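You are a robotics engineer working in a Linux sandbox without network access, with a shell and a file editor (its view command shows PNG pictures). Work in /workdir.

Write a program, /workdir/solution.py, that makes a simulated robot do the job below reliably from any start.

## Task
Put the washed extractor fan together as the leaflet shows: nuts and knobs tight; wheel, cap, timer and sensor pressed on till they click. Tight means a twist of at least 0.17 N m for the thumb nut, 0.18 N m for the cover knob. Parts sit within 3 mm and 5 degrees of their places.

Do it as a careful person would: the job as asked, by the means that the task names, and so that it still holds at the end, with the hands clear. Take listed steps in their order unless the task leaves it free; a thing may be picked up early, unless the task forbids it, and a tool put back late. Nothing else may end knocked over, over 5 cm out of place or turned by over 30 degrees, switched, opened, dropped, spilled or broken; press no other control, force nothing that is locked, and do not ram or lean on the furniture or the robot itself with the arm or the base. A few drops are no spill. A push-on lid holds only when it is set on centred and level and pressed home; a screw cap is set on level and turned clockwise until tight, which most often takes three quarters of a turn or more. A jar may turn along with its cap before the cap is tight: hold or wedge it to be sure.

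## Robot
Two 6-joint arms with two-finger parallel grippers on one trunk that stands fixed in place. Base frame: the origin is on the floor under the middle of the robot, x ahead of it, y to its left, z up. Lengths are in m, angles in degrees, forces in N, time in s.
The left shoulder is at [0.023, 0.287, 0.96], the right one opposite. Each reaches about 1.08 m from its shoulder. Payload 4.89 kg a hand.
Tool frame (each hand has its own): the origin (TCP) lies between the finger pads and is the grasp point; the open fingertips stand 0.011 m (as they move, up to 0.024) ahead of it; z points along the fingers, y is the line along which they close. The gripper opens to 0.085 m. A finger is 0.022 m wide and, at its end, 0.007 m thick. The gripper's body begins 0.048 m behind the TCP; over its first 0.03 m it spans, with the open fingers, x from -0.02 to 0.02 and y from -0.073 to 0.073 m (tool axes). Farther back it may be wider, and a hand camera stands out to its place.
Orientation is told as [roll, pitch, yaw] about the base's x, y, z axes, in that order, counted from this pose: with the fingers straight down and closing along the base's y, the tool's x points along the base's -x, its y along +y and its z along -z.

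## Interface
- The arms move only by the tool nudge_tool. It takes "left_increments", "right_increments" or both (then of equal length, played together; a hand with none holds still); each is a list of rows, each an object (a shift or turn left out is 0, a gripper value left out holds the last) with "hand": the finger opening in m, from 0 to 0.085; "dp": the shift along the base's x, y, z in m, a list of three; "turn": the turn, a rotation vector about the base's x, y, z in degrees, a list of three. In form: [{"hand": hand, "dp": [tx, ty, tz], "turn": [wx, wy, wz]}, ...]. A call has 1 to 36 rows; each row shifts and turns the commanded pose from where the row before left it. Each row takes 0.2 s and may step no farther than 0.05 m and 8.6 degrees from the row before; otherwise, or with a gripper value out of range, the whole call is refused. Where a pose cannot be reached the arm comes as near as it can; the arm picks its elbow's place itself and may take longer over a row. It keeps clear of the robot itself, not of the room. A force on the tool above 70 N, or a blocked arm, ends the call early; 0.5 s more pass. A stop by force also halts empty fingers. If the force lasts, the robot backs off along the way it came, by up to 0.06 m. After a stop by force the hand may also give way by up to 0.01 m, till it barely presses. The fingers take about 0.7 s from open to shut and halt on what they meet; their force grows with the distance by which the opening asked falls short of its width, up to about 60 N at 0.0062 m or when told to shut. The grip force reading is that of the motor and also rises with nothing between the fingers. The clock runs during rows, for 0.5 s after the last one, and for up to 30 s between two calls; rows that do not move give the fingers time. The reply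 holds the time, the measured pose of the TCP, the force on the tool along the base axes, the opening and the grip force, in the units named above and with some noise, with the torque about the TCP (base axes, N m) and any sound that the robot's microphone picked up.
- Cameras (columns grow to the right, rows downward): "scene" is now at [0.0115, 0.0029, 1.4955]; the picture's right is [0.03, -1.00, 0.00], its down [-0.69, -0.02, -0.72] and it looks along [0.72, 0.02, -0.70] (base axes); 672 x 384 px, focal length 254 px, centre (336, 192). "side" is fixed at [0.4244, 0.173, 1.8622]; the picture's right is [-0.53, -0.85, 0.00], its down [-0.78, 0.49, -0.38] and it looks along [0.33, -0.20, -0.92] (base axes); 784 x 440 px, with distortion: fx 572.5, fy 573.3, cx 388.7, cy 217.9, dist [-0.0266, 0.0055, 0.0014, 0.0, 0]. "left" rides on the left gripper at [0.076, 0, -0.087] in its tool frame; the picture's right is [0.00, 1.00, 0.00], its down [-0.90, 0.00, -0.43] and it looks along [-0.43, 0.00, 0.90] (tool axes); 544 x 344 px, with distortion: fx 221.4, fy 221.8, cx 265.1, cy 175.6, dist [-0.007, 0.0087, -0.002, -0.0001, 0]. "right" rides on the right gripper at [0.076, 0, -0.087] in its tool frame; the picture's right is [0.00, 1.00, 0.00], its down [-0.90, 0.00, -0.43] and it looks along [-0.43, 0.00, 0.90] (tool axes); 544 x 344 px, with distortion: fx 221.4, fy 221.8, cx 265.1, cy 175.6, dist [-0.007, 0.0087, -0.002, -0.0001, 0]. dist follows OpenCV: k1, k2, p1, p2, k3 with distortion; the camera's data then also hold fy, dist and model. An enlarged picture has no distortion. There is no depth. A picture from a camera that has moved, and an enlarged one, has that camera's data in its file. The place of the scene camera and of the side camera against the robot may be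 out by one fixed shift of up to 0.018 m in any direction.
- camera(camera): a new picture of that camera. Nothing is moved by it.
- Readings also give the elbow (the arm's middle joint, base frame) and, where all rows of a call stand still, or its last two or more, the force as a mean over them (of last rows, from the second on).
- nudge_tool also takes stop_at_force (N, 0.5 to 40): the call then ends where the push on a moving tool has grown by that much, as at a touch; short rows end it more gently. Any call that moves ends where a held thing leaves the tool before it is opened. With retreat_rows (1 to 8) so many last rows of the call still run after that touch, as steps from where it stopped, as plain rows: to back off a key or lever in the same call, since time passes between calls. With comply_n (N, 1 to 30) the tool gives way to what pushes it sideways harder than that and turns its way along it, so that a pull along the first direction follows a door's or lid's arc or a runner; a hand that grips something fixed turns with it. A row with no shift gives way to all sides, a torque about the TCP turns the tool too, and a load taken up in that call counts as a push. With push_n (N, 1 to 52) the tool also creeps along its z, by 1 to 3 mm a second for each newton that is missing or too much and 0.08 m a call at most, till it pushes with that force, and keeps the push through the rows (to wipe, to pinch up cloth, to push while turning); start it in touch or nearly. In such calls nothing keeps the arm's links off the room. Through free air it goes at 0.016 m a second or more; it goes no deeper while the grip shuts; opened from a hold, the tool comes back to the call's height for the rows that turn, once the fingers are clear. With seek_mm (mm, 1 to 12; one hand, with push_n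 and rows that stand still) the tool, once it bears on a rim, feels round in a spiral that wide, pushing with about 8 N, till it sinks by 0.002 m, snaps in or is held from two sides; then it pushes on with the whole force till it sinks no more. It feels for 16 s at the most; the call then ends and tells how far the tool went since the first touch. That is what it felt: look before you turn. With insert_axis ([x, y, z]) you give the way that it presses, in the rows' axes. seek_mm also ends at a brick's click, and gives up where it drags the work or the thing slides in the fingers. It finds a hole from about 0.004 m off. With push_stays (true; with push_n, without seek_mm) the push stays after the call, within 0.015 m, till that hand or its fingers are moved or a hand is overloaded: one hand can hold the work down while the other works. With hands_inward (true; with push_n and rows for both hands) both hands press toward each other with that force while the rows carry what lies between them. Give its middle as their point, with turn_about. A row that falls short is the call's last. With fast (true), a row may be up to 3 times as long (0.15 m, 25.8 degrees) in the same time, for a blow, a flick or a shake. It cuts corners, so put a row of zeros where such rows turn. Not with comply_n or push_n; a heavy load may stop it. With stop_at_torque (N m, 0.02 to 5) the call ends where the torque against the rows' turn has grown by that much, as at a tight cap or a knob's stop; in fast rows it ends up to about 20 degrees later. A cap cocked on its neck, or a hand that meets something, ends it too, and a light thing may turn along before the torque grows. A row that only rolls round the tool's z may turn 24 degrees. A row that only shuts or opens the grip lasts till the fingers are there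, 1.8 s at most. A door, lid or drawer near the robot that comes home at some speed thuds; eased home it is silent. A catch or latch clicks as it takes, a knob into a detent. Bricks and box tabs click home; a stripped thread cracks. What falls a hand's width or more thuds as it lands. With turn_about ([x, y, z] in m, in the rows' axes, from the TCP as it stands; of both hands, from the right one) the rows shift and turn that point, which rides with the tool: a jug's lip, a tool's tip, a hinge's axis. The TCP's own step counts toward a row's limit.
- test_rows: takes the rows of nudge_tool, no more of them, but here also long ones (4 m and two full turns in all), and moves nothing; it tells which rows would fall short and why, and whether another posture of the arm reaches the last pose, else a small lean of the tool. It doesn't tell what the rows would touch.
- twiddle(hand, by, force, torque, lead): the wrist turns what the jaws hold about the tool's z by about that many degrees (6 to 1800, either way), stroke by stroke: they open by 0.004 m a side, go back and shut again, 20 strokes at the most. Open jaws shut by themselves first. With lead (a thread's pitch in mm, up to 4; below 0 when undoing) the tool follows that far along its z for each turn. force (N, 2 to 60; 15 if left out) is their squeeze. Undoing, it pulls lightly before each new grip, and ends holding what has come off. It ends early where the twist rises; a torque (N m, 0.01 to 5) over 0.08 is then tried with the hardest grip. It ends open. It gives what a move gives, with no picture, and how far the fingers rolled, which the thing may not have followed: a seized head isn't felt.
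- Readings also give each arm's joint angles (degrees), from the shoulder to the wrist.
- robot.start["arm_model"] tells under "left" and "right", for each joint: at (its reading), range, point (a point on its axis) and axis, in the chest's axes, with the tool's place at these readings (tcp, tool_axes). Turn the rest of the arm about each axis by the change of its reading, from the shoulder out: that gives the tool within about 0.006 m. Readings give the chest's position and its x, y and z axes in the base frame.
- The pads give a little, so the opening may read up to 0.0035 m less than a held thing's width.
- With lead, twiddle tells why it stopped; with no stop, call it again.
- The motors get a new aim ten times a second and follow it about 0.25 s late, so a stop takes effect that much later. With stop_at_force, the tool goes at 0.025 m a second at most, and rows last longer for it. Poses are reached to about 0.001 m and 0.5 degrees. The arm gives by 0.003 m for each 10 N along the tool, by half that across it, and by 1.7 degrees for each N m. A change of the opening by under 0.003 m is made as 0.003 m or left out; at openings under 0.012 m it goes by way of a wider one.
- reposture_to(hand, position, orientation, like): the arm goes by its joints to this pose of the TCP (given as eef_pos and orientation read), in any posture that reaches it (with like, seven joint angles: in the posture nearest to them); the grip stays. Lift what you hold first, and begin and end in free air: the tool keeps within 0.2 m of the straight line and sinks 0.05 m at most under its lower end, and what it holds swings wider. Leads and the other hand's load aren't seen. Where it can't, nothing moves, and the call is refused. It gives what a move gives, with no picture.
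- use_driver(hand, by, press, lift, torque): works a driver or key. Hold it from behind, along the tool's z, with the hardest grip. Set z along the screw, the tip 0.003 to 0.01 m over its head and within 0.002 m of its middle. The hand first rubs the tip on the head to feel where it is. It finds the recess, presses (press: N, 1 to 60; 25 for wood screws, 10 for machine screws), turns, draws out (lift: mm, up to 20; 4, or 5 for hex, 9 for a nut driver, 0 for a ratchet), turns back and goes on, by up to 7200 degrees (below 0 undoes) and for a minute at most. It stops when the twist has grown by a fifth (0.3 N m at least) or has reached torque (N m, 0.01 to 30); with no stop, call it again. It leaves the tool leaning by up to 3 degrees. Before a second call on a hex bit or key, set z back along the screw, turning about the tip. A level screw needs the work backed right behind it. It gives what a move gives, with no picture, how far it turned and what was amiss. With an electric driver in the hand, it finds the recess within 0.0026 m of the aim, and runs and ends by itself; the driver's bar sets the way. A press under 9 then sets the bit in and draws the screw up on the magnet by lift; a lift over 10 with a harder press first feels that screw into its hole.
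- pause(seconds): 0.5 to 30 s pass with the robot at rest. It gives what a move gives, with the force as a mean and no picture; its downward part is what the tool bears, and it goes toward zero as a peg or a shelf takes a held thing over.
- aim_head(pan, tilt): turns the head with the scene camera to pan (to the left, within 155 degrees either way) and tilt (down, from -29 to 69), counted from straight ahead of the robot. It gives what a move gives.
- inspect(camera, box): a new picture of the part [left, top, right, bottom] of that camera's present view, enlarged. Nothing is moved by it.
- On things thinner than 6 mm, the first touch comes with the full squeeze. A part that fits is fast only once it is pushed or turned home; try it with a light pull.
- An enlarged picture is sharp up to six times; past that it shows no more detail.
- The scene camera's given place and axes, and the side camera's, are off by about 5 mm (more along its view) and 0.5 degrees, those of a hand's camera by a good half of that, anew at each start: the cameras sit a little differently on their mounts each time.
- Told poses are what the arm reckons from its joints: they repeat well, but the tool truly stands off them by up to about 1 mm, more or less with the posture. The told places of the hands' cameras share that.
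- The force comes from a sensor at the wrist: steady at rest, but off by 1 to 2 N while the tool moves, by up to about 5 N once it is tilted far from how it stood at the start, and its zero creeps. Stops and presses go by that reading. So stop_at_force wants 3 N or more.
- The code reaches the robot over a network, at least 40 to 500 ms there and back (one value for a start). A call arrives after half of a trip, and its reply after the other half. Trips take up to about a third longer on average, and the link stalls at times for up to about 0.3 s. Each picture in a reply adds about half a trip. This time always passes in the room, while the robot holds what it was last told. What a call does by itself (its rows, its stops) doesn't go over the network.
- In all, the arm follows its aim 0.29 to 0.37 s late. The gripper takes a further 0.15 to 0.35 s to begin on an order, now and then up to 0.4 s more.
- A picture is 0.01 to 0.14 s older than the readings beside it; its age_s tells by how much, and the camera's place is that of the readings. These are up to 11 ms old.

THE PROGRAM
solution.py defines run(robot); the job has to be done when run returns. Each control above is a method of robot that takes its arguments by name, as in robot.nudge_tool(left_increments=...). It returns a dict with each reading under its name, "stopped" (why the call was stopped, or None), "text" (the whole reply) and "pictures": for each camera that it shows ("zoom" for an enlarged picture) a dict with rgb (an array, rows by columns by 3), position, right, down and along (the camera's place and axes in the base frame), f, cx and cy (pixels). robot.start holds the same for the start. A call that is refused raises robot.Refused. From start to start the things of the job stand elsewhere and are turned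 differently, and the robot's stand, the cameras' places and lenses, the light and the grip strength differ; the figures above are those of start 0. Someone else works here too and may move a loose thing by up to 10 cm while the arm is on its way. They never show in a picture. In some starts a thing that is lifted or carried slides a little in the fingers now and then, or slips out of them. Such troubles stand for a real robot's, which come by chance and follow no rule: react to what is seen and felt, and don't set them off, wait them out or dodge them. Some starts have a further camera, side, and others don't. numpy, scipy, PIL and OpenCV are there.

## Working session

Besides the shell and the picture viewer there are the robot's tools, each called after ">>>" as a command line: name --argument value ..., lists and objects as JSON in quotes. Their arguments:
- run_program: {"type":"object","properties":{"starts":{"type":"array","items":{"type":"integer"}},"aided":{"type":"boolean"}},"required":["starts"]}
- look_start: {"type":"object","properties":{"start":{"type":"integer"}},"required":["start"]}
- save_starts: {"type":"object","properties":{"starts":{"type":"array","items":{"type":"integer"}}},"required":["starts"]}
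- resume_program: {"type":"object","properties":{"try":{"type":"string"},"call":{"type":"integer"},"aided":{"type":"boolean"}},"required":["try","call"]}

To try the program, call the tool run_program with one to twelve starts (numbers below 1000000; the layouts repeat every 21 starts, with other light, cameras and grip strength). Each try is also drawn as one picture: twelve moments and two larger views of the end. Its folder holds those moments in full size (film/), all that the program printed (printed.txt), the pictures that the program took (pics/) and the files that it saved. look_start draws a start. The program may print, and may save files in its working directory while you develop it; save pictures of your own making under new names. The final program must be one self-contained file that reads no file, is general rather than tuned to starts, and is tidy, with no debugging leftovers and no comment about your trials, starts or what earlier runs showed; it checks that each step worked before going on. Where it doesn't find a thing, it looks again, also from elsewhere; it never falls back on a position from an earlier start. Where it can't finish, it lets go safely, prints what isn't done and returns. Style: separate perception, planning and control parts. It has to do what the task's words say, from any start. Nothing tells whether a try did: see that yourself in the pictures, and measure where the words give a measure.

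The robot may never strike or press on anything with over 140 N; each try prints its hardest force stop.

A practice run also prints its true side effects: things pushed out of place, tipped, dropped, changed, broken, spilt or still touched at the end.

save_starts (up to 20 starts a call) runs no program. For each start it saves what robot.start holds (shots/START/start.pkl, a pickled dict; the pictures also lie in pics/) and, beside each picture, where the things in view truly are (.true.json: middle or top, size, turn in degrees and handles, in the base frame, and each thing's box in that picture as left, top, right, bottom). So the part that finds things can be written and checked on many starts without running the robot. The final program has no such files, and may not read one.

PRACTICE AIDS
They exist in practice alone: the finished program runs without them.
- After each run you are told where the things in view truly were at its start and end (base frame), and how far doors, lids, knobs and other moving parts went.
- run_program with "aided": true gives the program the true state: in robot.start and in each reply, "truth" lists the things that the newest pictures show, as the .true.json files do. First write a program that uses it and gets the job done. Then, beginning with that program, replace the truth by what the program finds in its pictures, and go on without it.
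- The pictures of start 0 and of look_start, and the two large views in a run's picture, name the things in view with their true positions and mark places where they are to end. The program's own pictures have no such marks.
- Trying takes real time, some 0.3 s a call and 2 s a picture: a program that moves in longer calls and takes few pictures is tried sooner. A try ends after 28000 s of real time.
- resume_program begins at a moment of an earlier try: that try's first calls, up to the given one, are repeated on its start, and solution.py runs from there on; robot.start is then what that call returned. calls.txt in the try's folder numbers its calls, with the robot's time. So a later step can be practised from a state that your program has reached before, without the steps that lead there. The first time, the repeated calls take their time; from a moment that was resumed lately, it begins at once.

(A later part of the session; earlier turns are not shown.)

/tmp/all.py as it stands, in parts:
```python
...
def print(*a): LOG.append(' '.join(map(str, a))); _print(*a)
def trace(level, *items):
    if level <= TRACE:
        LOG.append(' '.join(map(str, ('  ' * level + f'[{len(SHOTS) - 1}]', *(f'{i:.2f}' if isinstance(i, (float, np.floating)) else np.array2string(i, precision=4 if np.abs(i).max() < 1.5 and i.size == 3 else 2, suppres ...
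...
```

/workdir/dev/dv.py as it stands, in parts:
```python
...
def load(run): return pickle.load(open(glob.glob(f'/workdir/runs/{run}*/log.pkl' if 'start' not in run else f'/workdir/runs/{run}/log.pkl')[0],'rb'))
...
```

```bash
cd /workdir/dev && cat src/40_world* && grep -n "def cover_shape" -A22 src/22_models* && grep -n "def plate_shape" -A22 src/22_models* && head -20 src/22_models*
```

```text
# ======================================================================================
# Perception: what is known of the things on the table
# ======================================================================================

TABLE_HEIGHT = 0.74
TABLE_MIDDLE, TABLE_SPAN = np.array([0.85, 0.0, 0.0]), 0.75
LIKELY, SURE, CERTAIN = 0.45, 0.5, 0.7
FINE_REACHES = (3, 2, 1.3, 0.8, 0.5)
# how a thing may have shifted (mm) and turned in the fingers, in the tool's axes
SLIPS = ((0, 0, 0, 0, 0, 0), (0, 0, 8, 0, 0, 0), (0, 0, 0, 0, 0, 8), (0, 0, 0, 0, 0, -8))


def slid(kind, where, values):
    """A pose shifted on the level by two values in mm and turned about its middle by a third."""
    turned = turned_about(where, apply(where, kind.shape.middle), rot_z(values[2]))
    return shifted(turned, [values[0] * MM, values[1] * MM, 0])


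def nudged(kind, where, values):
    """A pose shifted by three values in mm and turned about its middle by three more, in its own axes."""
    return where @ pose(kind.shape.middle) @ small_pose(values) @ pose(-kind.shape.middle)


def best_fits(results):
    return sorted(results, key=lambda result: -result[0].evidence)


def is_upright(where):
    return where[2, 2] > 0.9


def spun(where, angle):
    """A pose turned about its own z."""
    return where @ pose(rotation=rot_z(angle))


def spins(kind, where):
    """A pose, and for a thing with many flats also those with the flats in between."""
    return [spun(where, angle) for angle in ((0, 10, -10) if kind.period == 30 else (0,))]


def mix_ups(kind, where):
    """The poses that a fit may have missed for this one: spun, slid along its axis, or the other way up."""
    slides = [nudged(kind, where, (0, 0, along, flip, 0, 0)) for along in (-6, -3, 0, 3, 6) for flip in (0, 180)]
    return slides + spins(kind, where)[1:]


def settled(kind, where, floor):
    """A pose, made exact if in it a thing all but rests on a floor in one of its stances."""
    down = max((where[:3, :3] @ stance for stance in kind.stances), key=lambda direction: -direction[2])
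    level = turned_about(where, apply(where, kind.shape.middle), swing(down, -UP))
    height = apply(level, kind.shape.corners)[:, 2].min() - floor
    return shifted(level, -UP * height) if angle_between(down, -UP) < 2 and abs(height) < 1.5 * MM else where


def turned_like(kind, where, other):
    """Of the poses in which a thing looks the same as in this one, the nearest to another."""
    angle = heading(where[:3, :3].T @ other[:3, 0])
    return spun(where, angle - wrap(angle, kind.period) if kind.period else angle) if is_upright(where) else where


class World:
    """The things, their poses, and the ways to bring these up to date from pictures."""

    def __init__(self):
        self.floor = TABLE_HEIGHT
        self.things = [Thing(kind) for kind in INVENTORY]
        self.plate = self.things[0]
        self.table_corners = np.zeros((0, 2))

    def standing(self):
        """The things whose place is known and that no hand holds."""
        return [thing for thing in self.things if thing.pose is not None and thing.held is None]

    def base_of(self, seat):
        return next(thing for thing in self.things if thing.kind is seat.on)

    def seat_poses(self, seat):
        return seat.poses(self.base_of(seat).pose)

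    def pose_in_seat(self, thing, seat):
        """The exact pose of a thing that has been found standing in a seat; None if it does not."""
        for home in self.seat_poses(seat):
            off = inverse(home) @ thing.pose
            if (np.hypot(*off[:2, 3]) < 2 * MM and -2 < off[2, 3] / MM < seat.slip
                    and np.linalg.norm(turn_vector(off[:3, :3])) < 9):
                return pose([*home[:2, 3], thing.pose[2, 3]], rot_z(heading(thing.pose[:3, 0])))
        return None

    def from_edge(self, points):
        """How far some points lie inside the table's outline, which is seen a little too small."""
        sides = ConvexHull(self.table_corners).equations
        return -(points[:, :2] @ sides[:, :2].T + sides[:, 2]).max(1)

    def on_table(self, points, margin=-0.01):
        return self.from_edge(points) > margin

    def screens(self, picture, subject, where):
        """Whatever else may hide a thing from a camera."""
        into = inverse(picture.camera)
        sight = unit(apply(into @ where, subject.kind.shape.middle))
        screens = [(picture.gripper, into @ picture.tool, 0.001)]
        for thing in self.things:
            if thing is not subject and not thing.lost:
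                seen = into @ (thing.pose if thing.held is None else picture.tool @ thing.held)
                aside = np.linalg.norm(np.cross(apply(seen, thing.kind.shape.middle), sight))
                if aside < thing.kind.shape.radius + subject.kind.shape.radius:
                    screens.append((thing.kind.shape, seen, 0.0 if thing.fixed else 0.001))
        return screens

    def fit(self, thing, pictures, place, spread, reaches):
        """Fit the values from which place makes a thing's pose; gives the fit and that pose."""
        sights = [Sight(picture, thing.kind.shape, lambda values, into=inverse(picture.camera): into @ place(values),
                        self.screens(picture, thing, place(np.zeros(len(spread))))) for picture in pictures]
        fit, mark = fit_edges(sights, spread, reaches), thing.kind.mark
        if mark and any(lacks_mark(sight, sight.place(fit.values), mark) for sight in sights):
            fit = fit._replace(support=0.0, evidence=-np.inf)
        return fit, place(fit.values)

    def fit_level(self, thing, guesses, picture, reaches):
        """Of some guesses at a resting thing's pose, the one that best fits a picture's edges."""
        spread = (2 * reaches[0], 2 * reaches[0], 10)
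        return best_fits(self.fit(thing, [picture], partial(slid, thing.kind, guess), spread, reaches)
                         for guess in guesses)[0]

    def fit_free(self, thing, guesses, pictures, reaches):
        """Fit guesses at a thing's pose to some pictures, leaving it free to lie in any way."""
        spread = (2 * reaches[0],) * 3 + (20,) * 3
        return best_fits(self.fit(thing, pictures, partial(nudged, thing.kind, guess), spread, reaches)
                         for guess in guesses)

    def find(self, thing, paint_maps):
        """Search the unexplained parts of some pictures for a thing."""
        kind, patches = thing.kind, []
        for paint_map in paint_maps:
            for guesses in Search(paint_map, kind, self.floor).find(TABLE_MIDDLE, TABLE_SPAN):
                if guesses[0].score > LIKELY and self.on_table(guesses[0].pose[None, :3, 3])[0]:
                    patches.append((guesses, paint_map.picture))
        best, reaches = 0.0, np.geomspace(max(4.0, kind.shape.radius / MM / 10), 1.5, 5)
        for guesses, picture in sorted(patches, key=lambda patch: -patch[0][0].score)[:6]:
            poses = [guess.pose for guess in guesses[:4] if guess.score > 0.8 * guesses[0].score]
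            fit, where = self.fit_level(thing, poses, picture, reaches)
            merit = fit.support * guesses[0].score * math.sqrt(fit.share)
            if fit.support > SURE and merit > best:
                best, thing.pose, thing.lost = merit, where, False
            trace(3, 'find', kind.name, apply(where, kind.shape.middle)[:2], heading(where[:3, 0]), 'score', guesses[0].score, 'support', fit.support, 'share', fit.share, 'merit', merit)
        trace(1, 'found' if best else 'not found', kind.name, thing.middle if best else '', best)

    def confirm(self, thing, paint_maps):
        """Follow a loose thing in the picture that shows it best; it is lost if it has left its place."""
        near = [each for each in paint_maps if np.linalg.norm((thing.middle - each.picture.tool[:3, 3])[:2]) < 0.25]
        views = [(Search(each, thing.kind, thing.floor).slide(thing.pose, 0.008), each.picture) for each in near]
        guess, picture = max(views, key=lambda view: view[0].shown, default=(None, None))
        if guess is None or guess.shown < 0.75:
            return
        fit, where = self.fit_level(thing, [guess.pose], picture, (4, 2.5, 1.5, 1))
        trace(2, 'confirm', thing.kind.name, 'score', guess.score, 'shown', guess.shown, 'support', fit.support, 'share', fit.share, 'moved', (where - thing.pose)[:2, 3] / MM)
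        if fit.support > (SURE if guess.score > LIKELY else CERTAIN):
            thing.pose = where
        elif fit.share > 0.3:
            thing.lost = True

    def update(self, pictures):
        """Check the loose things in some wide pictures, and search these for the lost ones."""
        paint_maps = [PaintMap(picture) for picture in pictures]
        for paint_map in paint_maps:
            self._note_table(paint_map)
        for searching in (False, True):
            for thing in self.things:
                if thing.lost != searching or thing.held is not None:
                    continue
                if not thing.fixed and not thing.fallen:
                    (self.find if searching else self.confirm)(thing, paint_maps)
                for paint_map in [] if thing.lost else paint_maps:
                    paint_map.cover(thing.kind.shape.hulls, thing.pose, thing.kind.paints)

    def _note_table(self, paint_map):
        camera = paint_map.picture.camera
        rays = paint_map.picture.rays(paint_map.table_top) @ camera[:3, :3].T
        rays = rays[rays[:, 2] < -0.5]
        seen = camera[:2, 3] + rays[:, :2] * (self.floor - camera[2, 3]) / rays[:, 2:]
        corners = np.vstack([self.table_corners, seen])
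        if len(corners) > 3:
            self.table_corners = corners[ConvexHull(corners).vertices]

    def suspects(self, thing, pictures, centre, span, levels):
        """Where some pictures show paint like a fallen thing's that nothing else accounts for.
        Broad faces, and whatever is under the cover, do not account for anything dark."""
        paint_maps = [PaintMap(picture) for picture in pictures]
        closed = any(other.fixed for other in self.things if other.kind is COVER)
        for paint_map, other in product(paint_maps, self.standing()):
            if other is not thing and not other.lost:
                hulls, paints = other.kind.shape.hulls, other.kind.paints
                paint_map.cover(hulls, other.pose, set(paints) - {"dark"})
                if other.kind is COVER or (closed and other.fixed and other.kind is not KNOB):
                    continue
                small = [hull for hull in hulls if np.ptp(hull, axis=0).max() < 0.12]
                paint_map.cover(small if other.kind is PLATE else hulls, other.pose, paints)
        spots = patch_middles(paint_maps, thing.kind, centre, span, levels, 6)
        trace(1, 'suspects', thing.kind.name, spots.round(3).tolist())
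        return spots[self.on_table(spots)]

    def _ways_to_lie(self, thing, pictures, spot, hunch):
        """Guesses at the pose of a thing that lies in any way near a spot."""
        shape, guesses = thing.kind.shape, []
        if hunch is not None and np.linalg.norm(apply(hunch, shape.middle) - spot) < shape.radius:
            steps = np.arange(-2, 3) * shape.radius / 3.5
            guesses = [shifted(hunch, (x, y, 0)) for x, y in product(steps, steps)]
        levels = np.arange(max(spot[2] - 0.03, self.floor + 0.004), spot[2] + 0.03, 0.003)
        spot = (*self.suspects(thing, pictures, spot, 0.015 + shape.radius, levels), spot)[0]
        rotations = thing.kind.attitudes + ([] if hunch is None else [hunch[:3, :3]])
        for rotation in rotations:
            depths = (0, 0.007, 0.014) if abs(rotation[2, 2]) > 0.9 else (0.003,)
            guesses += [pose(spot - UP * depth - rotation @ shape.centroid, rotation) for depth in depths]
        return [shifted(guess, UP * max(self.floor - apply(guess, shape.corners)[:, 2].min(), 0)) for guess in guesses]

    def examine(self, thing, pictures, spot, hunch):
        """Find how a thing lies near a spot from close pictures of it; tells whether it is there.
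        A hunch, if any, is a pose that it may well have."""
        shape, guesses = thing.kind.shape, self._ways_to_lie(thing, pictures, spot, hunch)
        coarse = self.fit_free(thing, guesses, pictures, np.geomspace(max(4.0, shape.radius / MM / 4), 2, 4))
        fine = self.fit_free(thing, [where for _, where in coarse[:10]], pictures, FINE_REACHES)
        for _ in range(2):
            others = self.fit_free(thing, mix_ups(thing.kind, fine[0][1]), pictures, FINE_REACHES[1:])
            fine = best_fits(fine[:1] + others)
        for fit, where in fine[:4]: trace(1, 'examine', thing.kind.name, apply(where, shape.middle), 'down', -where[2, :3], 'low', (apply(where, shape.corners)[:, 2].min() - self.floor) / MM, 'support', fit.support, 'share', fit.share, 'evidence', fit.evidence)
        fit, where = fine[0]
        if thing.kind.reversible and where[2, 2] < 0:
            where = nudged(thing.kind, where, (0, 0, 0, 180, 0, 0))
        thing.lost = fit.support < SURE or fit.share < 0.15
        if not thing.lost:
            thing.pose, thing.fallen = settled(thing.kind, where, self.floor), True
        return not thing.lost

    def measure(self, thing, picture, best_view=False):
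        """Refine a loose thing's pose from a close picture. Which way a lying thing points is
        settled anew in the best view of it, and in one that belies the pose."""
        guesses = spins(thing.kind, thing.pose) if abs(thing.pose[2, 2]) > 0.9 else [thing.pose]
        fit, where = self.fit_level(thing, guesses, picture, FINE_REACHES)
        if not (is_upright(thing.pose) or thing.fallen) and (best_view or fit.support < SURE):
            turns = [slid(thing.kind, thing.pose, (0, 0, angle)) for angle in range(0, 360, 90)]
            fit, where = self.fit_level(thing, turns, picture, FINE_REACHES)
        trace(1, 'measure', thing.kind.name, 'support', fit.support, 'share', fit.share, 'moved', (apply(where, thing.kind.shape.middle) - thing.middle)[:2] / MM, 'turn', heading((where @ inverse(thing.pose))[:3, 0]))
        if fit.support < SURE:
            thing.lost = True
            raise Setback(f"the {thing.kind.name} is not where it was")
        thing.pose = turned_like(thing.kind, where, thing.pose)

    def measure_held(self, thing, picture):
        """Refine how a thing sits in the fingers. Its depth there is known, unless it has slid."""
        pads = pose([0, 0, 0.016])

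        def place(slip, values):
            return picture.tool @ pads @ small_pose(slip + values) @ inverse(pads) @ thing.held

        fit, where = self.fit(thing, [picture], partial(place, 0), (2, 1, 0.3, 0.5, 2, 1), FINE_REACHES)
        free, slipped = best_fits(self.fit(thing, [picture], partial(place, slip), (5, 1, 5, 0.5, 8, 8),
                                           (8, 5) + FINE_REACHES) for slip in SLIPS)[0]
        slid_along = abs(apply(slipped - where, thing.kind.shape.middle) @ picture.tool[:3, 2])
        trace(1, 'held', thing.kind.name, fit.values, 'support', fit.support, 'share', fit.share, '| free', free.values, free.support)
        if free.support > fit.support + 0.1 or (slid_along > 1.5 * MM and free.support > fit.support):
            fit, where = free, slipped
        if fit.support < SURE:
            raise Setback(f"the {thing.kind.name} has shifted in the fingers")
        thing.held = inverse(picture.tool) @ where

    def measure_seated(self, thing, seat, picture):
        """Measure the height and yaw of a thing in its seat, where it can hardly lie off sideways;
        tells whether it stands straight there."""
        home = self.seat_poses(seat)[0, 2, 3]
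        guesses = [shifted(guess, UP * (home + height * MM - guess[2, 3]))
                   for guess in spins(thing.kind, thing.pose) for height in np.arange(0, seat.slip, 3)]
        spread = (0.4, 0.4, 4, 1.5, 1.5, 8)
        fit, where = best_fits(self.fit(thing, [picture], partial(nudged, thing.kind, guess), spread, FINE_REACHES)
                               for guess in guesses)[0]
        trace(1, 'seated', thing.kind.name, fit.values, 'height', (where[2, 3] - home) / MM, 'support', fit.support, 'share', fit.share)
        if fit.support < SURE or angle_between(where[:3, 2], UP) > 4:
            return False
        thing.pose = pose([*thing.pose[:2, 3], where[2, 3]], rot_z(heading(where[:3, 0])))
        return True

    def align(self, picture, subject):
        """Correct a hand's bias from how the other fixed things show in its picture. The cover has too much play."""
        into = inverse(picture.camera)
        sights = [Sight(picture, thing.kind.shape, lambda v, at=thing.pose: into @ shifted(at, np.r_[v * MM, 0]),
                        self.screens(picture, thing, thing.pose))
                  for thing in self.things if thing.fixed and thing is not subject and thing.kind is not COVER]
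        fit = fit_edges(sights, (1, 1), (2, 1.3, 0.8, 0.5))
        trace(1, 'align', fit.values, 'support', fit.support, 'evidence', fit.evidence, 'bias', picture.eye.bias / MM)
        if fit.evidence > 10:
            picture.eye.bias[:2] -= fit.values * MM

    def calibrate(self, eye, pictures, reaches):
        """Fit a camera's mount to its pictures of the plate. The first camera settles where the
        plate is; what a later fit finds different is the bias of that hand."""
        def place(picture, values):
            return inverse(picture.camera @ small_pose(values[:6])) @ slid(PLATE, self.plate.pose, values[6:])

        sights = [Sight(picture, PLATE.shape, partial(place, picture),
                        self.screens(picture, self.plate, self.plate.pose)) for picture in pictures]
        fit = fit_edges(sights, (4, 4, 4, 0.6, 0.6, 0.6, 6, 6, 2), reaches)
        trace(1, 'calibrate', fit.values, 'support', fit.support)
        if fit.support < SURE:
            self.plate.lost = True
            raise Setback("the base plate does not show as it should")
        eye.mount = eye.mount @ small_pose(fit.values[:6])
        if self.plate.fixed:
            eye.bias[:2] -= fit.values[6:8] * MM
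        self.plate.pose = slid(PLATE, self.plate.pose, fit.values[6:] * ((0, 0, 1) if self.plate.fixed else 1))
        self.plate.fixed = True
67:def cover_shape():
68-    shape = Shape(3).prism(rectangle(224, 164), 0, COVER_HEIGHT, trim=2).block((66, 13, 21), 95.5, 2)
69-    return shape.circle(3.45, COVER_HEIGHT, (92, 0)).circle(3.45, COVER_HEIGHT, (-92, 0))
70-
71-
72-def knob_shape():
73-    shape = Shape(1).turned([(9, 0), (9, 6)], rims=[0]).prism(ring_points(15, 12), 6, 17)
74-    return shape.prism(ring_points(12, 12), 17, 20, foot=False)
75-
76-
77-def leaflet_shape():
78-    """A card that leans back on a strut; it faces along -x."""
79-    face = [(-96, 210, 2), (-96, -210, 2), (70, -210, 265), (70, 210, 265)]
80-    return Shape(6).polygon(face, trim=5).convex(face + [(96, 210, 0), (96, -210, 0)])
81-
82-
83-FINGER_WIDTH = 22 * MM
84-WIDEST_GAP = 85 * MM
85-CAMERA_MOUNT = pose([0.076, 0, -0.087], rot_z(90) @ rot_x(-25.46))
86-
87-
88-def tip_reach(gap):
89-    """How far the fingertips stand ahead of the tool's origin."""
13:def plate_shape():
14-    """The base plate on its battens, from the middle of its top face."""
15-    shape = Shape(3).prism(rectangle(*PLATE_SIZE), -4.5, 0, trim=2)
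16-    for side in (90, -90):
17-        shape.prism(rectangle(209.5, 29.5) + (0, side), -PLATE_HEIGHT, -4.5, trim=1)
18-    for at in STUDS:
19-        shape.turned([(6.1, 0), (6.1, 30.5), (3, 30.5), (3, 46), (2, 47)], at, rims=[0, 1, 4])
20-    for at in POSTS:
21-        shape.turned([(7.8, 0), (6.6, 97), (3, 97), (3, 112), (2, 113)], at, rims=[0, 1, 4])
22-    shape.turned([(27.9, 0), (27.9, 6)], MOTOR_SEAT, bore=24.7, rims=[1])
23-    shape.turned([(12.3, 0), (12.3, 12.3)], SENSOR_SEAT)
24-    shape.prism(rectangle(33, 43) + TIMER_SEAT, 0, 13, trim=1)
25-    return shape.prism(rectangle(67.4, 21.4) + FILTER_SEAT, 0, 15, trim=1)
26-
27-
28-def motor_shape():
29-    shape = Shape().turned([(24, 0), (24, 30)]).circle(24, 9).circle(24, 20.5)
30-    shape.prism(rectangle(22, 106), 30, 32.5, foot=False).circle(3.7, 32.5, (0, 42)).circle(3.7, 32.5, (0, -42))
31-    return shape.turned([(8, 32.5), (8, 49), (3, 49), (3, 87), (2, 88)], rims=[0, 1, 4])
32-
33-
34-def nut_shape():
35-    shape = Shape(1).turned([(7, 0), (7, 3.5)], rims=[0])


# ======================================================================================
# Models of the fan's parts (mm, from the middle of each one's underside) and of the gripper
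# ======================================================================================

PLATE_SIZE, PLATE_HEIGHT, COVER_HEIGHT = np.array([176, 236]), 24, 99.5
MOTOR_SEAT, SENSOR_SEAT, TIMER_SEAT, FILTER_SEAT = (0, 16), (52, 78), (50, -60), (-38, -52)
STUDS = ((42, 16), (-42, 16))
POSTS = ((0, 92), (0, -92))


def plate_shape():
    """The base plate on its battens, from the middle of its top face."""
    shape = Shape(3).prism(rectangle(*PLATE_SIZE), -4.5, 0, trim=2)
    for side in (90, -90):
        shape.prism(rectangle(209.5, 29.5) + (0, side), -PLATE_HEIGHT, -4.5, trim=1)
    for at in STUDS:
        shape.turned([(6.1, 0), (6.1, 30.5), (3, 30.5), (3, 46), (2, 47)], at, rims=[0, 1, 4])
    for at in POSTS:
```

```bash
cd /workdir/dev && cat dv.py | head -60; cat src/65_hands*; cat src/02_debug.py src/99_debug.py
```

```text
import pickle,glob,sys,time,os,json
sys.path.insert(0,'/workdir/dev')
from mont import mont
_src=''.join(open(f).read() for f in sorted(glob.glob('/workdir/dev/src/*.py')) if '99_' not in f)
open('/tmp/all.py','w').write(_src)
exec(compile(_src,'/tmp/all.py','exec'))
np.set_printoptions(precision=3,suppress=True,linewidth=200)
def big(pic,scale): return cv2.resize(pic.rgb[:,:,::-1],None,fx=scale,fy=scale,interpolation=cv2.INTER_CUBIC)
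def draw(im,pic,shape,T,screens=(),col=(0,255,255)):
    scale=im.shape[1]/pic.size[0]
    _,px,_,_=visible_wires(Sight(pic,shape,None,screens),T)
    for p in (px+0.5)*scale-0.5: cv2.circle(im,(int(p[0]*16),int(p[1]*16)),12,col,-1,cv2.LINE_AA,4)
    return im
def drawhulls(im,pic,shape,T,col=(0,255,255)):
    scale=im.shape[1]/pic.size[0]
    for h in shape.hulls:
        px=np.clip((pic.project(apply(T,h))+.5)*scale-.5,-9e3,9e3)
        cv2.polylines(im,[cv2.convexHull(px.astype(np.int32))],True,col,1,cv2.LINE_AA)
    return im
NAMES={'fan motor':'motor','thumb nut':'nut','shaft cap':'cap','filter cassette':'filter','humidity sensor':'sensor','blower wheel':'wheel','timer module':'timer','cover knob':'knob','fan cover':'cover','leaflet':'leaflet'}
def truepose(t):
    n=NAMES[t['name']]; c=np.array(t['centre']); h=t['size'][2]/2
    if n=='timer' and t['tilt']>80: return pose(c,rot_z(t['yaw']+180)@rot_x(-90))@pose([0,0,-.017])
    if n=='sensor' and t['tilt']>80: return pose(c,rot_z(t['yaw'])@rot_y(90))@pose([0,0,-.017])
    return pose([c[0],c[1],0.74 if abs(c[2]-h-0.74)<0.0012 else c[2]-h],rot_z(t['yaw']+(90 if n=='leaflet' else 0)))
def survey_log(k): return pickle.load(open(f'/workdir/runs/014_start{k}/log.pkl','rb'))
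def alltruth(L):
    return list({(t['name'],tuple(t['centre'])):t for e in L for t in e['truth']}.values())
KINDS={'motor':MOTOR,'nut':NUT,'cap':CAP,'filter':FILTER,'sensor':SENSOR,'wheel':WHEEL,'timer':TIMER,'knob':KNOB,'cover':COVER,'leaflet':LEAFLET}
class FakeEye:
    def __init__(s): s.mount=CAMERA_MOUNT; s.table=None; s.bias=np.zeros(3)
def mkpic(e,eye,gap=0.085):
    p=Picture(e['pic'],e['pos'],e.get('gap',gap),eye)
    if 'dist' in e['pic']:
        c=table_colour(p)
        if c is not None: eye.table=c
    return p
PCOL={'table':(0,90,0),'grey':(200,200,200),'dark':(60,60,60),'brown':(60,100,150),'amber':(0,200,255),'red':(0,0,255),'blue':(255,0,0),'green':(0,255,0)}
def paintim(M):
    im=np.zeros(M.covered.shape+(3,),np.uint8)
    for n,c in PCOL.items(): im[M.paints[n]]=c
    im[M.covered]=(120,0,120); return im
def load(run): return pickle.load(open(glob.glob(f'/workdir/runs/{run}*/log.pkl' if 'start' not in run else f'/workdir/runs/{run}/log.pkl')[0],'rb'))
def state(e,table=None):
    W=World(); W.floor=e['floor']
    for t,(n,p,lost,fixed,fallen,held) in zip(W.things,e['things']): t.pose,t.lost,t.fixed,t.fallen,t.held=(None if p is None else p.copy()),lost,fixed,fallen,held
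    eye=FakeEye(); eye.mount,eye.bias,eye.table=e['mount'],e['bias'].copy(),table
    W.table_corners=np.array([[.6,-.7],[.6,.7],[1.3,.7],[1.3,-.7]])
    return W,mkpic(e,eye)
class FArm:
    def __init__(s,h,tool=None):
        st=pickle.load(open(f'/workdir/shots/0/start.pkl','rb')); s.side=h; s.linkage=Linkage(st['arm_model'][h],pose(st['chest position'])); s.tool=tool
def overlay(e,scale=1,W=None):
    W0,p=state(e); W=W or W0; im=big(p,scale)
    for t in W.things:
        if not t.lost:
            T=t.pose if t.held is None else p.tool@t.held
            draw(im,p,t.kind.shape,inverse(p.camera)@T,W.screens(p,t,T))
    return im


# ======================================================================================
# Control: moving and looking among the things
# ======================================================================================

PARKING = (0.42, 0.58, 1.1)
SURVEY_HEIGHT = 1.06
# x, y (toward the arm's own side), yaw and pitch of the tool
SURVEYS = (((0.66, 0.42, 0, 0), (0.84, 0.40, 0, 0), (0.78, 0.10, 0, -30), (0.80, 0.10, 0, 0), (0.66, 0.08, 0, 0)),
           ((0.70, 0.60, -60, 0), (0.86, 0.25, 90, 0), (0.80, 0.05, 150, 0), (0.64, 0.20, -90, 0)))
LOOKING_RANGE = 0.9
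FALL_LEVELS = np.arange(0.005, 0.15, 0.01)
BARE_SPOT = np.array([-60, 65, 0]) * MM


class Hands:
    """Both arms; one is at work while the other waits aside."""

    def __init__(self, robot, world):
        self.world = world
        self.arms = [Arm(robot, side) for side in ("left", "right")]
        self.working = None

    def planner(self, subject=None):
        return Planner(self.world, self.arms, subject)

    def fly(self, arm, target, gap=None):
        """Go to a pose by a safe way; the fingers change their gap once they are above things."""
        poses, risen = self.planner().flight(arm, target, [arm.gap] + ([] if gap is None else [gap]))
        arm.follow(poses, gap, risen)

    def park(self, arm):
        self.fly(arm, arm.linkage.facing(np.multiply(PARKING, (1, arm.outward, 1))))

    def travel(self, arm, target, gap=None):
        if self.working not in (None, arm):
            self.park(self.working)
        self.working = arm
        self.fly(arm, target, gap)

    def carry(self, arm, thing, target):
        arm.follow(self.planner(thing).carry(arm, arm.linkage.leaned(target, 0.003)))

    def survey(self, stations):
        """Look the table over with both hands."""
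        pictures = []
        for arm in self.arms:
            for x, y, yaw, pitch in stations:
                station = pose((x, y * arm.outward, SURVEY_HEIGHT), tool_rotation(yaw * arm.outward, pitch))
                self.travel(arm, arm.linkage.leaned(station), gap=0)
                pictures.append(arm.eye.wide())
        self.world.update(pictures)
        return pictures

    def search(self, things):
        """Survey the table, from more and more places, till these things are found."""
        for stations in SURVEYS:
            if any(thing.lost for thing in things):
                self.survey(stations)

    def calibrate(self, arm):
        """Learn a camera's mount and its hand's bias from views of the plate and a touch on it."""
        plate, eye, pictures = self.world.plate, arm.eye, []
        for height, roll in ((0.29, 0), (0.17, 130), (0.17, 0), (0.17, -130)):
            self.travel(arm, arm.linkage.leaned(arm.linkage.facing(plate.pose[:3, 3] + UP * height, roll)), gap=0)
            pictures.append(eye.zoom(plate.corners, 0.01))
        self.world.calibrate(eye, pictures, (10, 7, 4, 2.5, 1.5, 1))
        spot = apply(plate.pose, BARE_SPOT) + UP * tip_reach(0)
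        bearing = arm.linkage.posture(pose(spot, TOOL_DOWN)).bearing
        for rolls in (range(-160, 0, 10), range(0, 161, 10)):
            _, tool = self.planner().upright_tool(spot + UP * 0.01, 0, bearing - np.array(rolls), [arm])
            self.travel(arm, tool)
            pictures.append(eye.wide())
        if not arm.feel(shifted(tool, -UP * 0.02), 4):
            raise Setback("the base plate was not felt")
        eye.bias[2] += spot[2] - arm.tool[2, 3]
        self.world.calibrate(eye, pictures, (2.5, 1.5, 1, 0.7, 0.5))
        trace(1, 'mount', (inverse(CAMERA_MOUNT) @ eye.mount)[:3, 3] / MM, turn_vector((inverse(CAMERA_MOUNT) @ eye.mount)[:3, :3]), 'bias', eye.bias / MM, 'plate', plate.pose[:3, 3], heading(plate.pose[:3, 0]))

    def views(self, spot, height, gap):
        """Go over a spot with the hand that is nearer, and turn that hand three ways; gives its eye each time."""
        arm = min(self.arms, key=lambda arm: np.linalg.norm(arm.linkage.base - spot) - 0.1 * (arm is self.working))
        position = self.planner().lookout(spot, height)
        away = (position - arm.linkage.base) * (1, 1, 0)
        position -= away * max(1 - LOOKING_RANGE / np.linalg.norm(away), 0)
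        for roll in (-120, 0, 120):
            self.travel(arm, arm.linkage.leaned(arm.linkage.facing(position, roll)), gap)
            yield arm.eye

    def look_round(self, spot):
        pictures = [eye.wide() for eye in self.views(np.r_[spot[:2], self.world.floor], 0.24, 0)]
        self.world.update(pictures)
        return pictures

    def examine(self, thing, spot, hunch=None):
        """See from close by, and from three sides, whether and how a thing lies near a spot."""
        margin = thing.kind.shape.radius + 0.015
        pictures = [eye.zoom(spot[None], margin) for eye in self.views(spot, margin + 0.07, 0.06)]
        return self.world.examine(thing, pictures, spot, thing.pose if hunch is None else hunch)

    def spotted(self, thing, pictures):
        """Whether some wide pictures have shown a lost thing, or lead to it."""
        if thing.lost:
            spots = self.world.suspects(thing, pictures, TABLE_MIDDLE, TABLE_SPAN, self.world.floor + FALL_LEVELS)
            return any(self.examine(thing, spot) for spot in spots[:2])
        return True

    def find_again(self, thing, home):
        """Look for a lost thing round the place where it was, at its home if that is near, and all over the table."""
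        if thing.pose is not None:
            if self.spotted(thing, self.look_round(thing.middle)):
                return
            spot = apply(home, thing.kind.shape.middle)
            if thing.fallen and np.linalg.norm((spot - thing.middle)[:2]) < 0.12 and self.examine(thing, spot, home):
                return
        if not any(self.spotted(thing, self.survey(stations)) for stations in SURVEYS):
            raise Setback(f"the {thing.kind.name} is nowhere to be seen")

    def look_at_loose(self, arm, thing, yaw, gap):
        """From above a loose thing, bring its pose and those of its neighbours up to date."""
        seen_at = thing.middle
        top = np.r_[seen_at[:2], max(thing.corners[:, 2].max(), self.world.floor + 0.05)]
        self.travel(arm, arm.linkage.leaned(pose(self.planner().lookout(top, 0.08), tool_rotation(yaw))), gap)
        self.world.update([arm.eye.wide()])
        if thing.lost or np.linalg.norm(thing.middle - seen_at) > 0.025:
            raise Setback(f"the {thing.kind.name} is not where it was")
        self.world.measure(thing, arm.eye.zoom(thing.corners, 0.008), best_view=True)

    def look_at_seated(self, arm, thing):
        """A picture of a thing on the plate, from where a hand is, in which the plate lines up."""
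        picture = arm.eye.zoom(thing.corners, 0.02)
        self.world.align(picture, thing)
        return picture
import pickle, time
STEPS = 99
SHOTS = []
class Recorder:
    def __init__(self, robot): self._r = robot
    def __getattr__(self, name):
        f = getattr(self._r, name)
        if name not in ('camera', 'inspect'): return f
        def g(**k):
            r = f(**k); TRUTH[0] = r.get('truth'); return r
        return g
TRUTH = [None]


_run, _Picture = run, Picture.__init__
def _init(self, data, told, gap, eye):
    _Picture(self, data, told, gap, eye)
    w = WORLD[0]
    SHOTS.append(dict(pic=data, pos=told, gap=gap, hand=eye.arm.side, mount=eye.mount, bias=eye.bias.copy(), floor=w.floor, truth=TRUTH[0],
        things=[(t.kind.name, None if t.pose is None else t.pose.copy(), t.lost, t.fixed, t.fallen, t.held) for t in w.things]))
Picture.__init__ = _init
WORLD, _World = [None], World.__init__
def _winit(self):
    _World(self); WORLD[0] = self
World.__init__ = _winit
def run(robot):
    t0 = time.time()
    try:
        _run(Recorder(robot))
    except Exception:
        import traceback; print(traceback.format_exc()[-400:])
    finally:
        pickle.dump(SHOTS, open('log.pkl', 'wb')); open('trace.txt', 'w').write('\n'.join(LOG) + '\n'); print('real', round(time.time() - t0), 'cpu', round(time.process_time()))


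SABOTAGE = 0
import random
_carry, DROPPED = Hands.carry, {}
def carry(self, arm, thing, target):
    if SABOTAGE and thing not in DROPPED:
        DROPPED[thing] = rng = random.Random(str(arm.tool.round(4).tolist()))
        if rng.random() < SABOTAGE:
            poses = self.planner(thing).carry(arm, arm.linkage.leaned(target, 0.003))
            rows = [dict(r) for r in arm.rows(poses)] + [dict(STILL) for _ in range(3)]
            at = rng.randrange(1, len(rows) - 3)
            rows[at]["hand"] = min(arm.gap + 0.012, 0.085)
            where = (arm.tool @ thing.held)[:3, 3] + np.sum([r["dp"] for r in rows[:at + 1]], 0)
            arm.play(rows[:at + 4] + [STILL, STILL, {"hand": 0}, STILL])
            trace(0, 'SABOTAGE', thing.kind.name, at, len(rows), where)
            raise Setback("sabotage")
    return _carry(self, arm, thing, target)
Hands.carry = carry
_persist = persist
def persist(hands, step):
    try: return _persist(hands, step)
    except Setback as setback:
        if not SABOTAGE or getattr(step, 'func', None) is not fit_part: raise
        print('FAILED', step.args[1].kind.name, setback); _persist(hands, lambda: free_hand(hands))
        step.args[1].fixed = True


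DRAGTEST = 0
if DRAGTEST:
    def _run(robot):
        hands = Hands(robot, World())
        persist(hands, partial(get_ready, hands))
        for thing in hands.world.things[3:10] + hands.world.things[11:12] + hands.world.things[1:2]:
            try:
                hands.look_round(thing.middle); hands.examine(thing, thing.middle)
                before = thing.middle
                drag(hands, thing); planned = thing.middle - before
                hands.find_again(thing)
                print(thing.kind.name, 'planned', (planned / MM).round(), 'went', ((thing.middle - before) / MM).round(), 'up', thing.pose[2, 2].round(2))
            except Setback as setback:
                print(thing.kind.name, setback)
        withdraw(hands)
```

```bash
cd /workdir/dev && cat > cov.py <<'EOF'
import pickle,glob,sys,re,numpy as np
np.set_printoptions(precision=2,suppress=True,linewidth=200)
L=pickle.load(open('/workdir/runs/038_start301/log.pkl','rb'))
for i,e in enumerate(L[84:],84):
    for t in e['truth'] or []:
        if t['name']=='fan cover': print(i,t)
EOF
python cov.py | cut -c1-400 | head -20; tail -5 ../runs/038_start301/printed.txt; grep -A30 "plan cover" ../runs/038_start301/trace.txt | sed -n 1,60p | cut -c1-260
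```

```text
84 {'name': 'fan cover', 'centre': [0.849, 0.216, 0.798], 'size': [0.224, 0.164, 0.117], 'yaw': -177.0, 'tilt': 0, 'foot_top_z': [0.74, 0.857]}
85 {'name': 'fan cover', 'centre': [0.849, 0.216, 0.798], 'size': [0.224, 0.164, 0.117], 'yaw': -177.0, 'tilt': 0, 'foot_top_z': [0.74, 0.857]}
86 {'name': 'fan cover', 'centre': [0.849, 0.216, 0.798], 'size': [0.224, 0.164, 0.117], 'yaw': -177.0, 'tilt': 0, 'foot_top_z': [0.74, 0.857]}
87 {'name': 'fan cover', 'centre': [0.849, 0.216, 0.798], 'size': [0.224, 0.164, 0.117], 'yaw': -177.0, 'tilt': 0, 'foot_top_z': [0.74, 0.857]}
88 {'name': 'fan cover', 'centre': [0.849, 0.216, 0.798], 'size': [0.224, 0.164, 0.117], 'yaw': -177.0, 'tilt': 0, 'foot_top_z': [0.74, 0.857]}
89 {'name': 'fan cover', 'centre': [0.765, -0.053, 0.849], 'size': [0.224, 0.164, 0.117], 'yaw': 90.0, 'tilt': 1, 'foot_top_z': [0.789, 0.91]}
90 {'name': 'fan cover', 'centre': [0.763, -0.048, 0.822], 'size': [0.224, 0.164, 0.117], 'yaw': 90.0, 'tilt': 0, 'foot_top_z': [0.764, 0.881]}
91 {'name': 'fan cover', 'centre': [0.763, -0.048, 0.822], 'size': [0.224, 0.164, 0.117], 'yaw': 90.0, 'tilt': 0, 'foot_top_z': [0.764, 0.881]}
92 {'name': 'fan cover', 'centre': [0.763, -0.048, 0.822], 'size': [0.224, 0.164, 0.117], 'yaw': 90.0, 'tilt': 0, 'foot_top_z': [0.764, 0.881]}
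93 {'name': 'fan cover', 'centre': [0.763, -0.048, 0.822], 'size': [0.224, 0.164, 0.117], 'yaw': 90.0, 'tilt': 0, 'foot_top_z': [0.764, 0.881]}
94 {'name': 'fan cover', 'centre': [0.763, -0.048, 0.822], 'size': [0.224, 0.164, 0.117], 'yaw': 90.0, 'tilt': 0, 'foot_top_z': [0.764, 0.881]}
95 {'name': 'fan cover', 'centre': [0.763, -0.048, 0.822], 'size': [0.224, 0.164, 0.117], 'yaw': 90.0, 'tilt': 0, 'foot_top_z': [0.764, 0.881]}
96 {'name': 'fan cover', 'centre': [0.763, -0.048, 0.822], 'size': [0.224, 0.164, 0.117], 'yaw': 90.0, 'tilt': 0, 'foot_top_z': [0.764, 0.881]}
97 {'name': 'fan cover', 'centre': [0.763, -0.048, 0.822], 'size': [0.224, 0.164, 0.117], 'yaw': 90.0, 'tilt': 0, 'foot_top_z': [0.764, 0.881]}
98 {'name': 'fan cover', 'centre': [0.763, -0.048, 0.822], 'size': [0.224, 0.164, 0.117], 'yaw': 90.0, 'tilt': 0, 'foot_top_z': [0.764, 0.881]}
99 {'name': 'fan cover', 'centre': [0.763, -0.048, 0.822], 'size': [0.224, 0.164, 0.117], 'yaw': 90.0, 'tilt': 0, 'foot_top_z': [0.764, 0.881]}
100 {'name': 'fan cover', 'centre': [0.763, -0.048, 0.822], 'size': [0.224, 0.164, 0.117], 'yaw': 90.0, 'tilt': 0, 'foot_top_z': [0.764, 0.881]}
101 {'name': 'fan cover', 'centre': [0.763, -0.048, 0.822], 'size': [0.224, 0.164, 0.117], 'yaw': 90.0, 'tilt': 0, 'foot_top_z': [0.764, 0.881]}
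102 {'name': 'fan cover', 'centre': [0.763, -0.048, 0.822], 'size': [0.224, 0.164, 0.117], 'yaw': 90.0, 'tilt': 0, 'foot_top_z': [0.764, 0.881]}
103 {'name': 'fan cover', 'centre': [0.763, -0.048, 0.822], 'size': [0.224, 0.164, 0.117], 'yaw': 90.0, 'tilt': 0, 'foot_top_z': [0.764, 0.881]}
filter: seated
cover: seated
knob: tight at 0.48 N m
knob: tight at 0.52 N m
real 1383 cpu 113
[85] plan cover left cost 0.55 gap 23.00 grasp [0.   0.   0.   2.42] to [ 0.7652 -0.0501  0.764 ] [  0.     0.     0.   -89.91] True
  [87] measure cover support 0.52 share 0.37 moved [-0.03 -0.77] turn 0.24
[87] plan cover left cost 0.55 gap 23.00 grasp [0.   0.   0.   2.65] to [ 0.7652 -0.0501  0.764 ] [  0.     0.     0.   -89.91] True
  [88] measure cover support 0.66 share 0.25 moved [ 2.24 -0.22] turn 0.03
    [88] left 1085.50 8 {'stop_at_force': 5} [0.8474 0.2164 0.8656] [ 0.1 -0.2  2.6] F [ 0.5 -1.1  0.2] T 0.00 gap 22.90
  [89] held cover [-0.64  0.01 -0.04 -0.09  0.37 -0.05] support 0.83 share 0.18 | free [-0.75 -0.02 -0.06 -0.12  0.35 -8.05] 0.84
  [89] align [0. 0.] support 0.00 evidence 0.00 bias [1.0795 0.2115 0.9   ]
    [89] left 1100.00 13 {'stop_at_force': 6} [ 0.7655 -0.0492  0.9045] [ -0.3  -0.4 -89.9] F [ 0.5 -0.9 -3.2] T -0.02 gap 12.80 stopped in row 6: 
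[89] inserted to 14.85 off [-0.17  0.89]
    [89] left 1109.30 2 {'push_n': 10, 'seek_mm': 4, 'insert_axis': [0, 0, -1]} [ 0.764  -0.0456  0.8894] [  0.2  -0.7 -89.9] F [ 1.1 -1.4 -2.4] T -0.04 gap 13.30 the left tool went since the first touch: [-0.0011, 0.0035, -0.0001] stopped in row 2: it sank an
[89] sought to -0.25 off [-0.57  3.83]
  [90] align [-0.07  0.02] support 0.58 evidence 5.78 bias [1.0795 0.2115 0.9   ]
  [90] seated cover [ 0.01 -0.17 -0.62  0.53  0.28  0.88] height -0.61 support 0.53 share 0.27
[90] DONE cover -0.61 1115.20
cover: seated
[90] plan knob left cost 3.93 gap 39.30 grasp [-20.    -0.16   0.   -89.55] to [0.765  0.0419 0.8635] [ -5.15 -19.33   0.   -14.91] True
    [91] confirm knob score 0.88 shown 1.00 support 0.75 share 0.64 moved [ 4.32 -0.03]
  [92] measure knob support 0.88 share 0.66 moved [-0.24  0.19] turn -6.83
[92] plan knob left cost 5.95 gap 39.30 grasp [-19.85   2.43   0.   -96.99] to [0.765  0.0419 0.8635] [ -5.15 -19.33   0.   -14.91] True
  [93] measure knob support 0.72 share 0.63 moved [0.05 0.26] turn 0.41
    [93] left 1138.80 8 {'stop_at_force': 5} [0.7553 0.097  0.77  ] [ -0.1 -20.  -96.5] F [-0.1 -1.1  0.5] T -0.05 gap 39.70
  [94] held knob [ 0.09 -0.2  -0.05 -0.02 -0.69  0.05] support 0.82 share 0.55 | free [ 0.48 -0.24 -0.59 -0.05 -0.47  7.49] 0.84
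  [94] align [-0.22  0.48] support 0.71 evidence 10.05 bias [1.0795 0.2115 0.9   ]
    [94] left 1153.50 11 {'stop_at_force': 6} [0.7562 0.0442 0.8992] [ -0.1 -19.7 -14.7] F [ 0.7 -0.8  1.2] T 0.02 gap 29.60 stopped in row 8: 
[94] inserted to 5.62 off [ 0.27 -0.27]
  [95] align [0. 0.] support 0.00 evidence 0.00 bias [ 1.2995 -0.2729  0.9   ]
  [95] seated knob [ 0.04 -0.6  -1.24  0.88 -0.27  0.58] height 4.76 support 0.84 share 0.65
    [95] left 1169.60 6 {'stop_at_force': 5} [0.7654 0.0421 0.894 ] [  0.1   0.1 135.7] F [-0.1 -1.   0.4] T 0.00 gap 37.10
[95] screw knob height 4.76 yaw 135.67 to -178.55
    [95] left 1178.20 34 {'stop_at_torque': 0.12} [0.7653 0.0418 0.8935] [  0.4  -0.1 135.9] F [ 0.7 -1.2  0.2] T -0.01 gap 37.10
    [95] left 1187.30 34 {'stop_at_torque': 0.12} [0.7651 0.0416 0.8941] [  0.1  -0.2 135.9] F [ 0.7 -0.9  0.1] T -0.01 gap 37.10
    [95] left 1196.00 34 {'stop_at_torque': 0.12} [0.7652 0.0416 0.8938] [  0.2   0.1 136. ] F [ 0.5 -1.2 -0.4] T -0.02 gap 37.70
    [95] left 1205.60 34 {'stop_at_torque': 0.12} [0.7655 0.0418 0.8939] [  0.2   0.  135.7] F [ 0.7 -1.9  0.3] T -0.01 gap 37.70
```

```bash
cd /workdir/dev && cat > cov.py <<'EOF'
import pickle,glob,sys,re,os,numpy as np
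np.set_printoptions(precision=1,suppress=True,linewidth=200)
out=[]
for d in sorted(glob.glob('/workdir/runs/03[3-8]_start*')):
    if not os.path.exists(d+'/log.pkl'): continue
    tr=open(d+'/trace.txt').read()
    m=re.findall(r'\[(\d+)\] DONE cover',tr)
    if not m: continue
    L=pickle.load(open(d+'/log.pkl','rb'))
    n=int(m[-1])
    h=int(re.findall(r'\[(\d+)\] held cover',tr)[-1])
    def tc(e): return [t for t in e['truth'] if t['name']=='fan cover'][0]
    plate=L[n]['things'][0][1][:2,3]; P=np.round(plate/0.005)*0.005
    after=(np.array(tc(L[n])['centre'][:2])-P)*1000; end=(np.array(tc(L[-1])['centre'][:2])-P)*1000
    # entries: h-3 wide, h-2 best view (things before), h-1 close, h held
    t=tc(L[h-1]); c=np.array(t['centre'][:2]); a=np.radians(t['yaw']); R=np.array([[np.cos(a),np.sin(a)],[-np.sin(a),np.cos(a)]])
    e1=R@(L[h-1]['things'][1][1][:2,3]-c)*1000
    e2=R@(L[h]['things'][1][1][:2,3]-c)*1000
    print(os.path.basename(d),'after',after,'end',end,'yaw',tc(L[-1])['yaw'],'err best',e1,'err close',e2)
    out.append((d,L[h-2],L[h-1],L[h],L[n],L[n+1:]))
pickle.dump(out,open('/tmp/cov.pkl','wb'))
EOF
python cov.py
```

```text
033_start15 after [0. 1.] end [0. 1.] yaw 90.0 err best [ 0.5 -0.3] err close [-0.8 -0.3]
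033_start27 after [0. 0.] end [0. 0.] yaw 90.0 err best [-0.4 -0.1] err close [-1.5 -0.2]
033_start3 after [1. 1.] end [1. 1.] yaw 90.0 err best [-0.4 -1.1] err close [-1.3 -0.8]
033_start31 after [0. 0.] end [0. 0.] yaw -90.0 err best [-1.3  0.6] err close [-0.4  0.3]
033_start33 after [0. 0.] end [0. 0.] yaw -90.0 err best [ 0.4 -0.1] err close [ 1.2 -0.2]
033_start35 after [-1.  0.] end [-1.  0.] yaw -90.0 err best [-0.2  0.3] err close [0.  0.8]
033_start37 after [0. 0.] end [0. 0.] yaw 90.0 err best [ 0.2 -0.1] err close [-0.1  0. ]
033_start39 after [0. 0.] end [0. 0.] yaw -90.0 err best [0.8 0.5] err close [1.3 0.7]
033_start40 after [-1. -1.] end [-1. -1.] yaw 90.0 err best [-0.1  0.8] err close [-0.1  0.9]
033_start46 after [-1.  0.] end [-1.  0.] yaw 90.0 err best [-0.   0.5] err close [-0.7  0.3]
033_start55 after [-1.  0.] end [-1.  0.] yaw 89.0 err best [0.1 0.2] err close [-0.1  0. ]
033_start59 after [0. 1.] end [0. 1.] yaw 90.0 err best [-1.2 -0.7] err close [-1.3 -0.6]
034_start63 after [-1.  0.] end [-1.  0.] yaw -90.0 err best [0.  1.3] err close [0.3 1.2]
034_start64 after [-0.  0.] end [-0.  0.] yaw -90.0 err best [-0.3  0.4] err close [0.3 0.6]
034_start65 after [0. 0.] end [0. 0.] yaw 90.0 err best [-0.2 -0.5] err close [-0.8 -0.7]
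034_start66 after [0. 1.] end [0. 1.] yaw 90.0 err best [-0.5 -0.4] err close [-1.4 -0.2]
034_start67 after [-1.  1.] end [-1.  1.] yaw 90.0 err best [-0.3  0.9] err close [-1.   0.9]
034_start68 after [-1.  1.] end [-1.  1.] yaw -90.0 err best [0.8 1.1] err close [1.  0.9]
034_start69 after [ 0. -1.] end [ 0. -1.] yaw 89.0 err best [-1.7  0.7] err close [-1.4  0.5]
034_start70 after [ 0. -1.] end [ 0. -1.] yaw 90.0 err best [ 2.  -0.4] err close [ 0.3 -0.3]
034_start71 after [-1. -1.] end [-1. -1.] yaw -90.0 err best [-5.2 -0. ] err close [-6.5 -0.1]
034_start72 after [ 0. -1.] end [ 0. -1.] yaw 90.0 err best [-0.2  0.4] err close [-0.   0.6]
034_start73 after [0. 0.] end [0. 0.] yaw -89.0 err best [-0.1  0.4] err close [0.1 0.2]
034_start74 after [-1.  0.] end [-1.  0.] yaw -90.0 err best [-0.2  0.2] err close [-0.   0.1]
035_start75 after [ 0. -2.] end [ 0. -2.] yaw -90.0 err best [-4.5  0.6] err close [-2.6  0.5]
035_start76 after [0. 0.] end [0. 0.] yaw 90.0 err best [ 0.5 -0.4] err close [ 0.1 -0.4]
035_start78 after [0. 0.] end [0. 0.] yaw 90.0 err best [ 0.4 -0.4] err close [-0.5 -0.4]
035_start79 after [0. 1.] end [0. 1.] yaw 90.0 err best [-0.4 -0.3] err close [-0.9 -0.5]
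035_start80 after [0. 0.] end [0. 0.] yaw 90.0 err best [0.3 0.1] err close [0.6 0.1]
035_start81 after [0. 1.] end [0. 1.] yaw -90.0 err best [ 0.9 -1. ] err close [ 1.6 -0.8]
035_start82 after [ 0. -1.] end [ 0. -1.] yaw 90.0 err best [ 0.7 -0. ] err close [ 1.2 -0.3]
035_start84 after [-1.  0.] end [-1.  0.] yaw -90.0 err best [ 0.7 -0.1] err close [1.3 0. ]
035_start85 after [-0.  0.] end [-0.  0.] yaw -90.0 err best [0.  0.4] err close [0.7 0.5]
035_start86 after [0. 0.] end [0. 0.] yaw 90.0 err best [-0.4 -0.5] err close [-0.9 -0.3]
035_start88 after [-1. -1.] end [-1. -1.] yaw 90.0 err best [ 0.3 -0.8] err close [-0.1 -0.7]
036_start201 after [-1.  1.] end [-1.  1.] yaw -90.0 err best [-0.1  0.2] err close [0.1 0.2]
036_start202 after [-1.  1.] end [-1.  1.] yaw 90.0 err best [-0.4 -0.2] err close [-1.1 -0.4]
036_start204 after [0. 0.] end [0. 0.] yaw 90.0 err best [ 0.2 -0.6] err close [-0.3 -0.4]
036_start205 after [-1.  1.] end [-1.  1.] yaw 90.0 err best [0.1 0.1] err close [-0.5  0. ]
036_start206 after [0. 0.] end [0. 0.] yaw 90.0 err best [ 0.1 -0.4] err close [-0.4  0. ]
036_start207 after [0. 0.] end [0. 0.] yaw -90.0 err best [0.4 0.4] err close [0.7 0.3]
036_start208 after [ 0. -1.] end [ 0. -1.] yaw 90.0 err best [0.7 0.2] err close [0.7 0.3]
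036_start210 after [-0.  1.] end [-0.  1.] yaw -90.0 err best [ 1.1 -0.1] err close [ 1.8 -0.1]
036_start77 after [0. 0.] end [0. 0.] yaw -90.0 err best [1.1 0.5] err close [1.5 0.7]
036_start98 after [-1.  0.] end [-1.  0.] yaw -90.0 err best [ 1.4 -0.7] err close [ 1.8 -0.5]
038_start200 after [0. 0.] end [0. 0.] yaw -90.0 err best [ 0.3 -0.8] err close [ 0.7 -0.6]
038_start203 after [0. 1.] end [0. 1.] yaw -90.0 err best [-0.5  1. ] err close [-0.1  0.9]
038_start211 after [-0.  1.] end [-0.  1.] yaw -90.0 err best [-0.4 -0.1] err close [ 0.2 -0.2]
038_start212 after [0. 0.] end [0. 0.] yaw 90.0 err best [-0.1 -0.1] err close [-0.5 -0.2]
038_start213 after [0. 2.] end [0. 2.] yaw 90.0 err best [-5.7 -0.8] err close [-3.4 -0.7]
038_start214 after [-0.  0.] end [-0.  0.] yaw 90.0 err best [-0.3 -0.3] err close [ 0.3 -0.4]
038_start215 after [-0.  0.] end [-0.  0.] yaw -90.0 err best [-0.2  0.9] err close [0.4 0.9]
038_start216 after [0. 1.] end [0. 1.] yaw 90.0 err best [-0.6 -0.9] err close [-1.3 -0.9]
038_start218 after [0. 1.] end [0. 1.] yaw -90.0 err best [ 0.7 -0.6] err close [ 0.2 -0.5]
038_start219 after [0. 0.] end [0. 0.] yaw 90.0 err best [-0.7  0.2] err close [-1.4  0.6]
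038_start301 after [-2.  2.] end [-2.  2.] yaw 90.0 err best [ 4.5 -0.3] err close [2.2 0.1]
038_start309 after [0. 2.] end [0. 2.] yaw 90.0 err best [-0.3 -0.3] err close [-1.3 -1. ]
```

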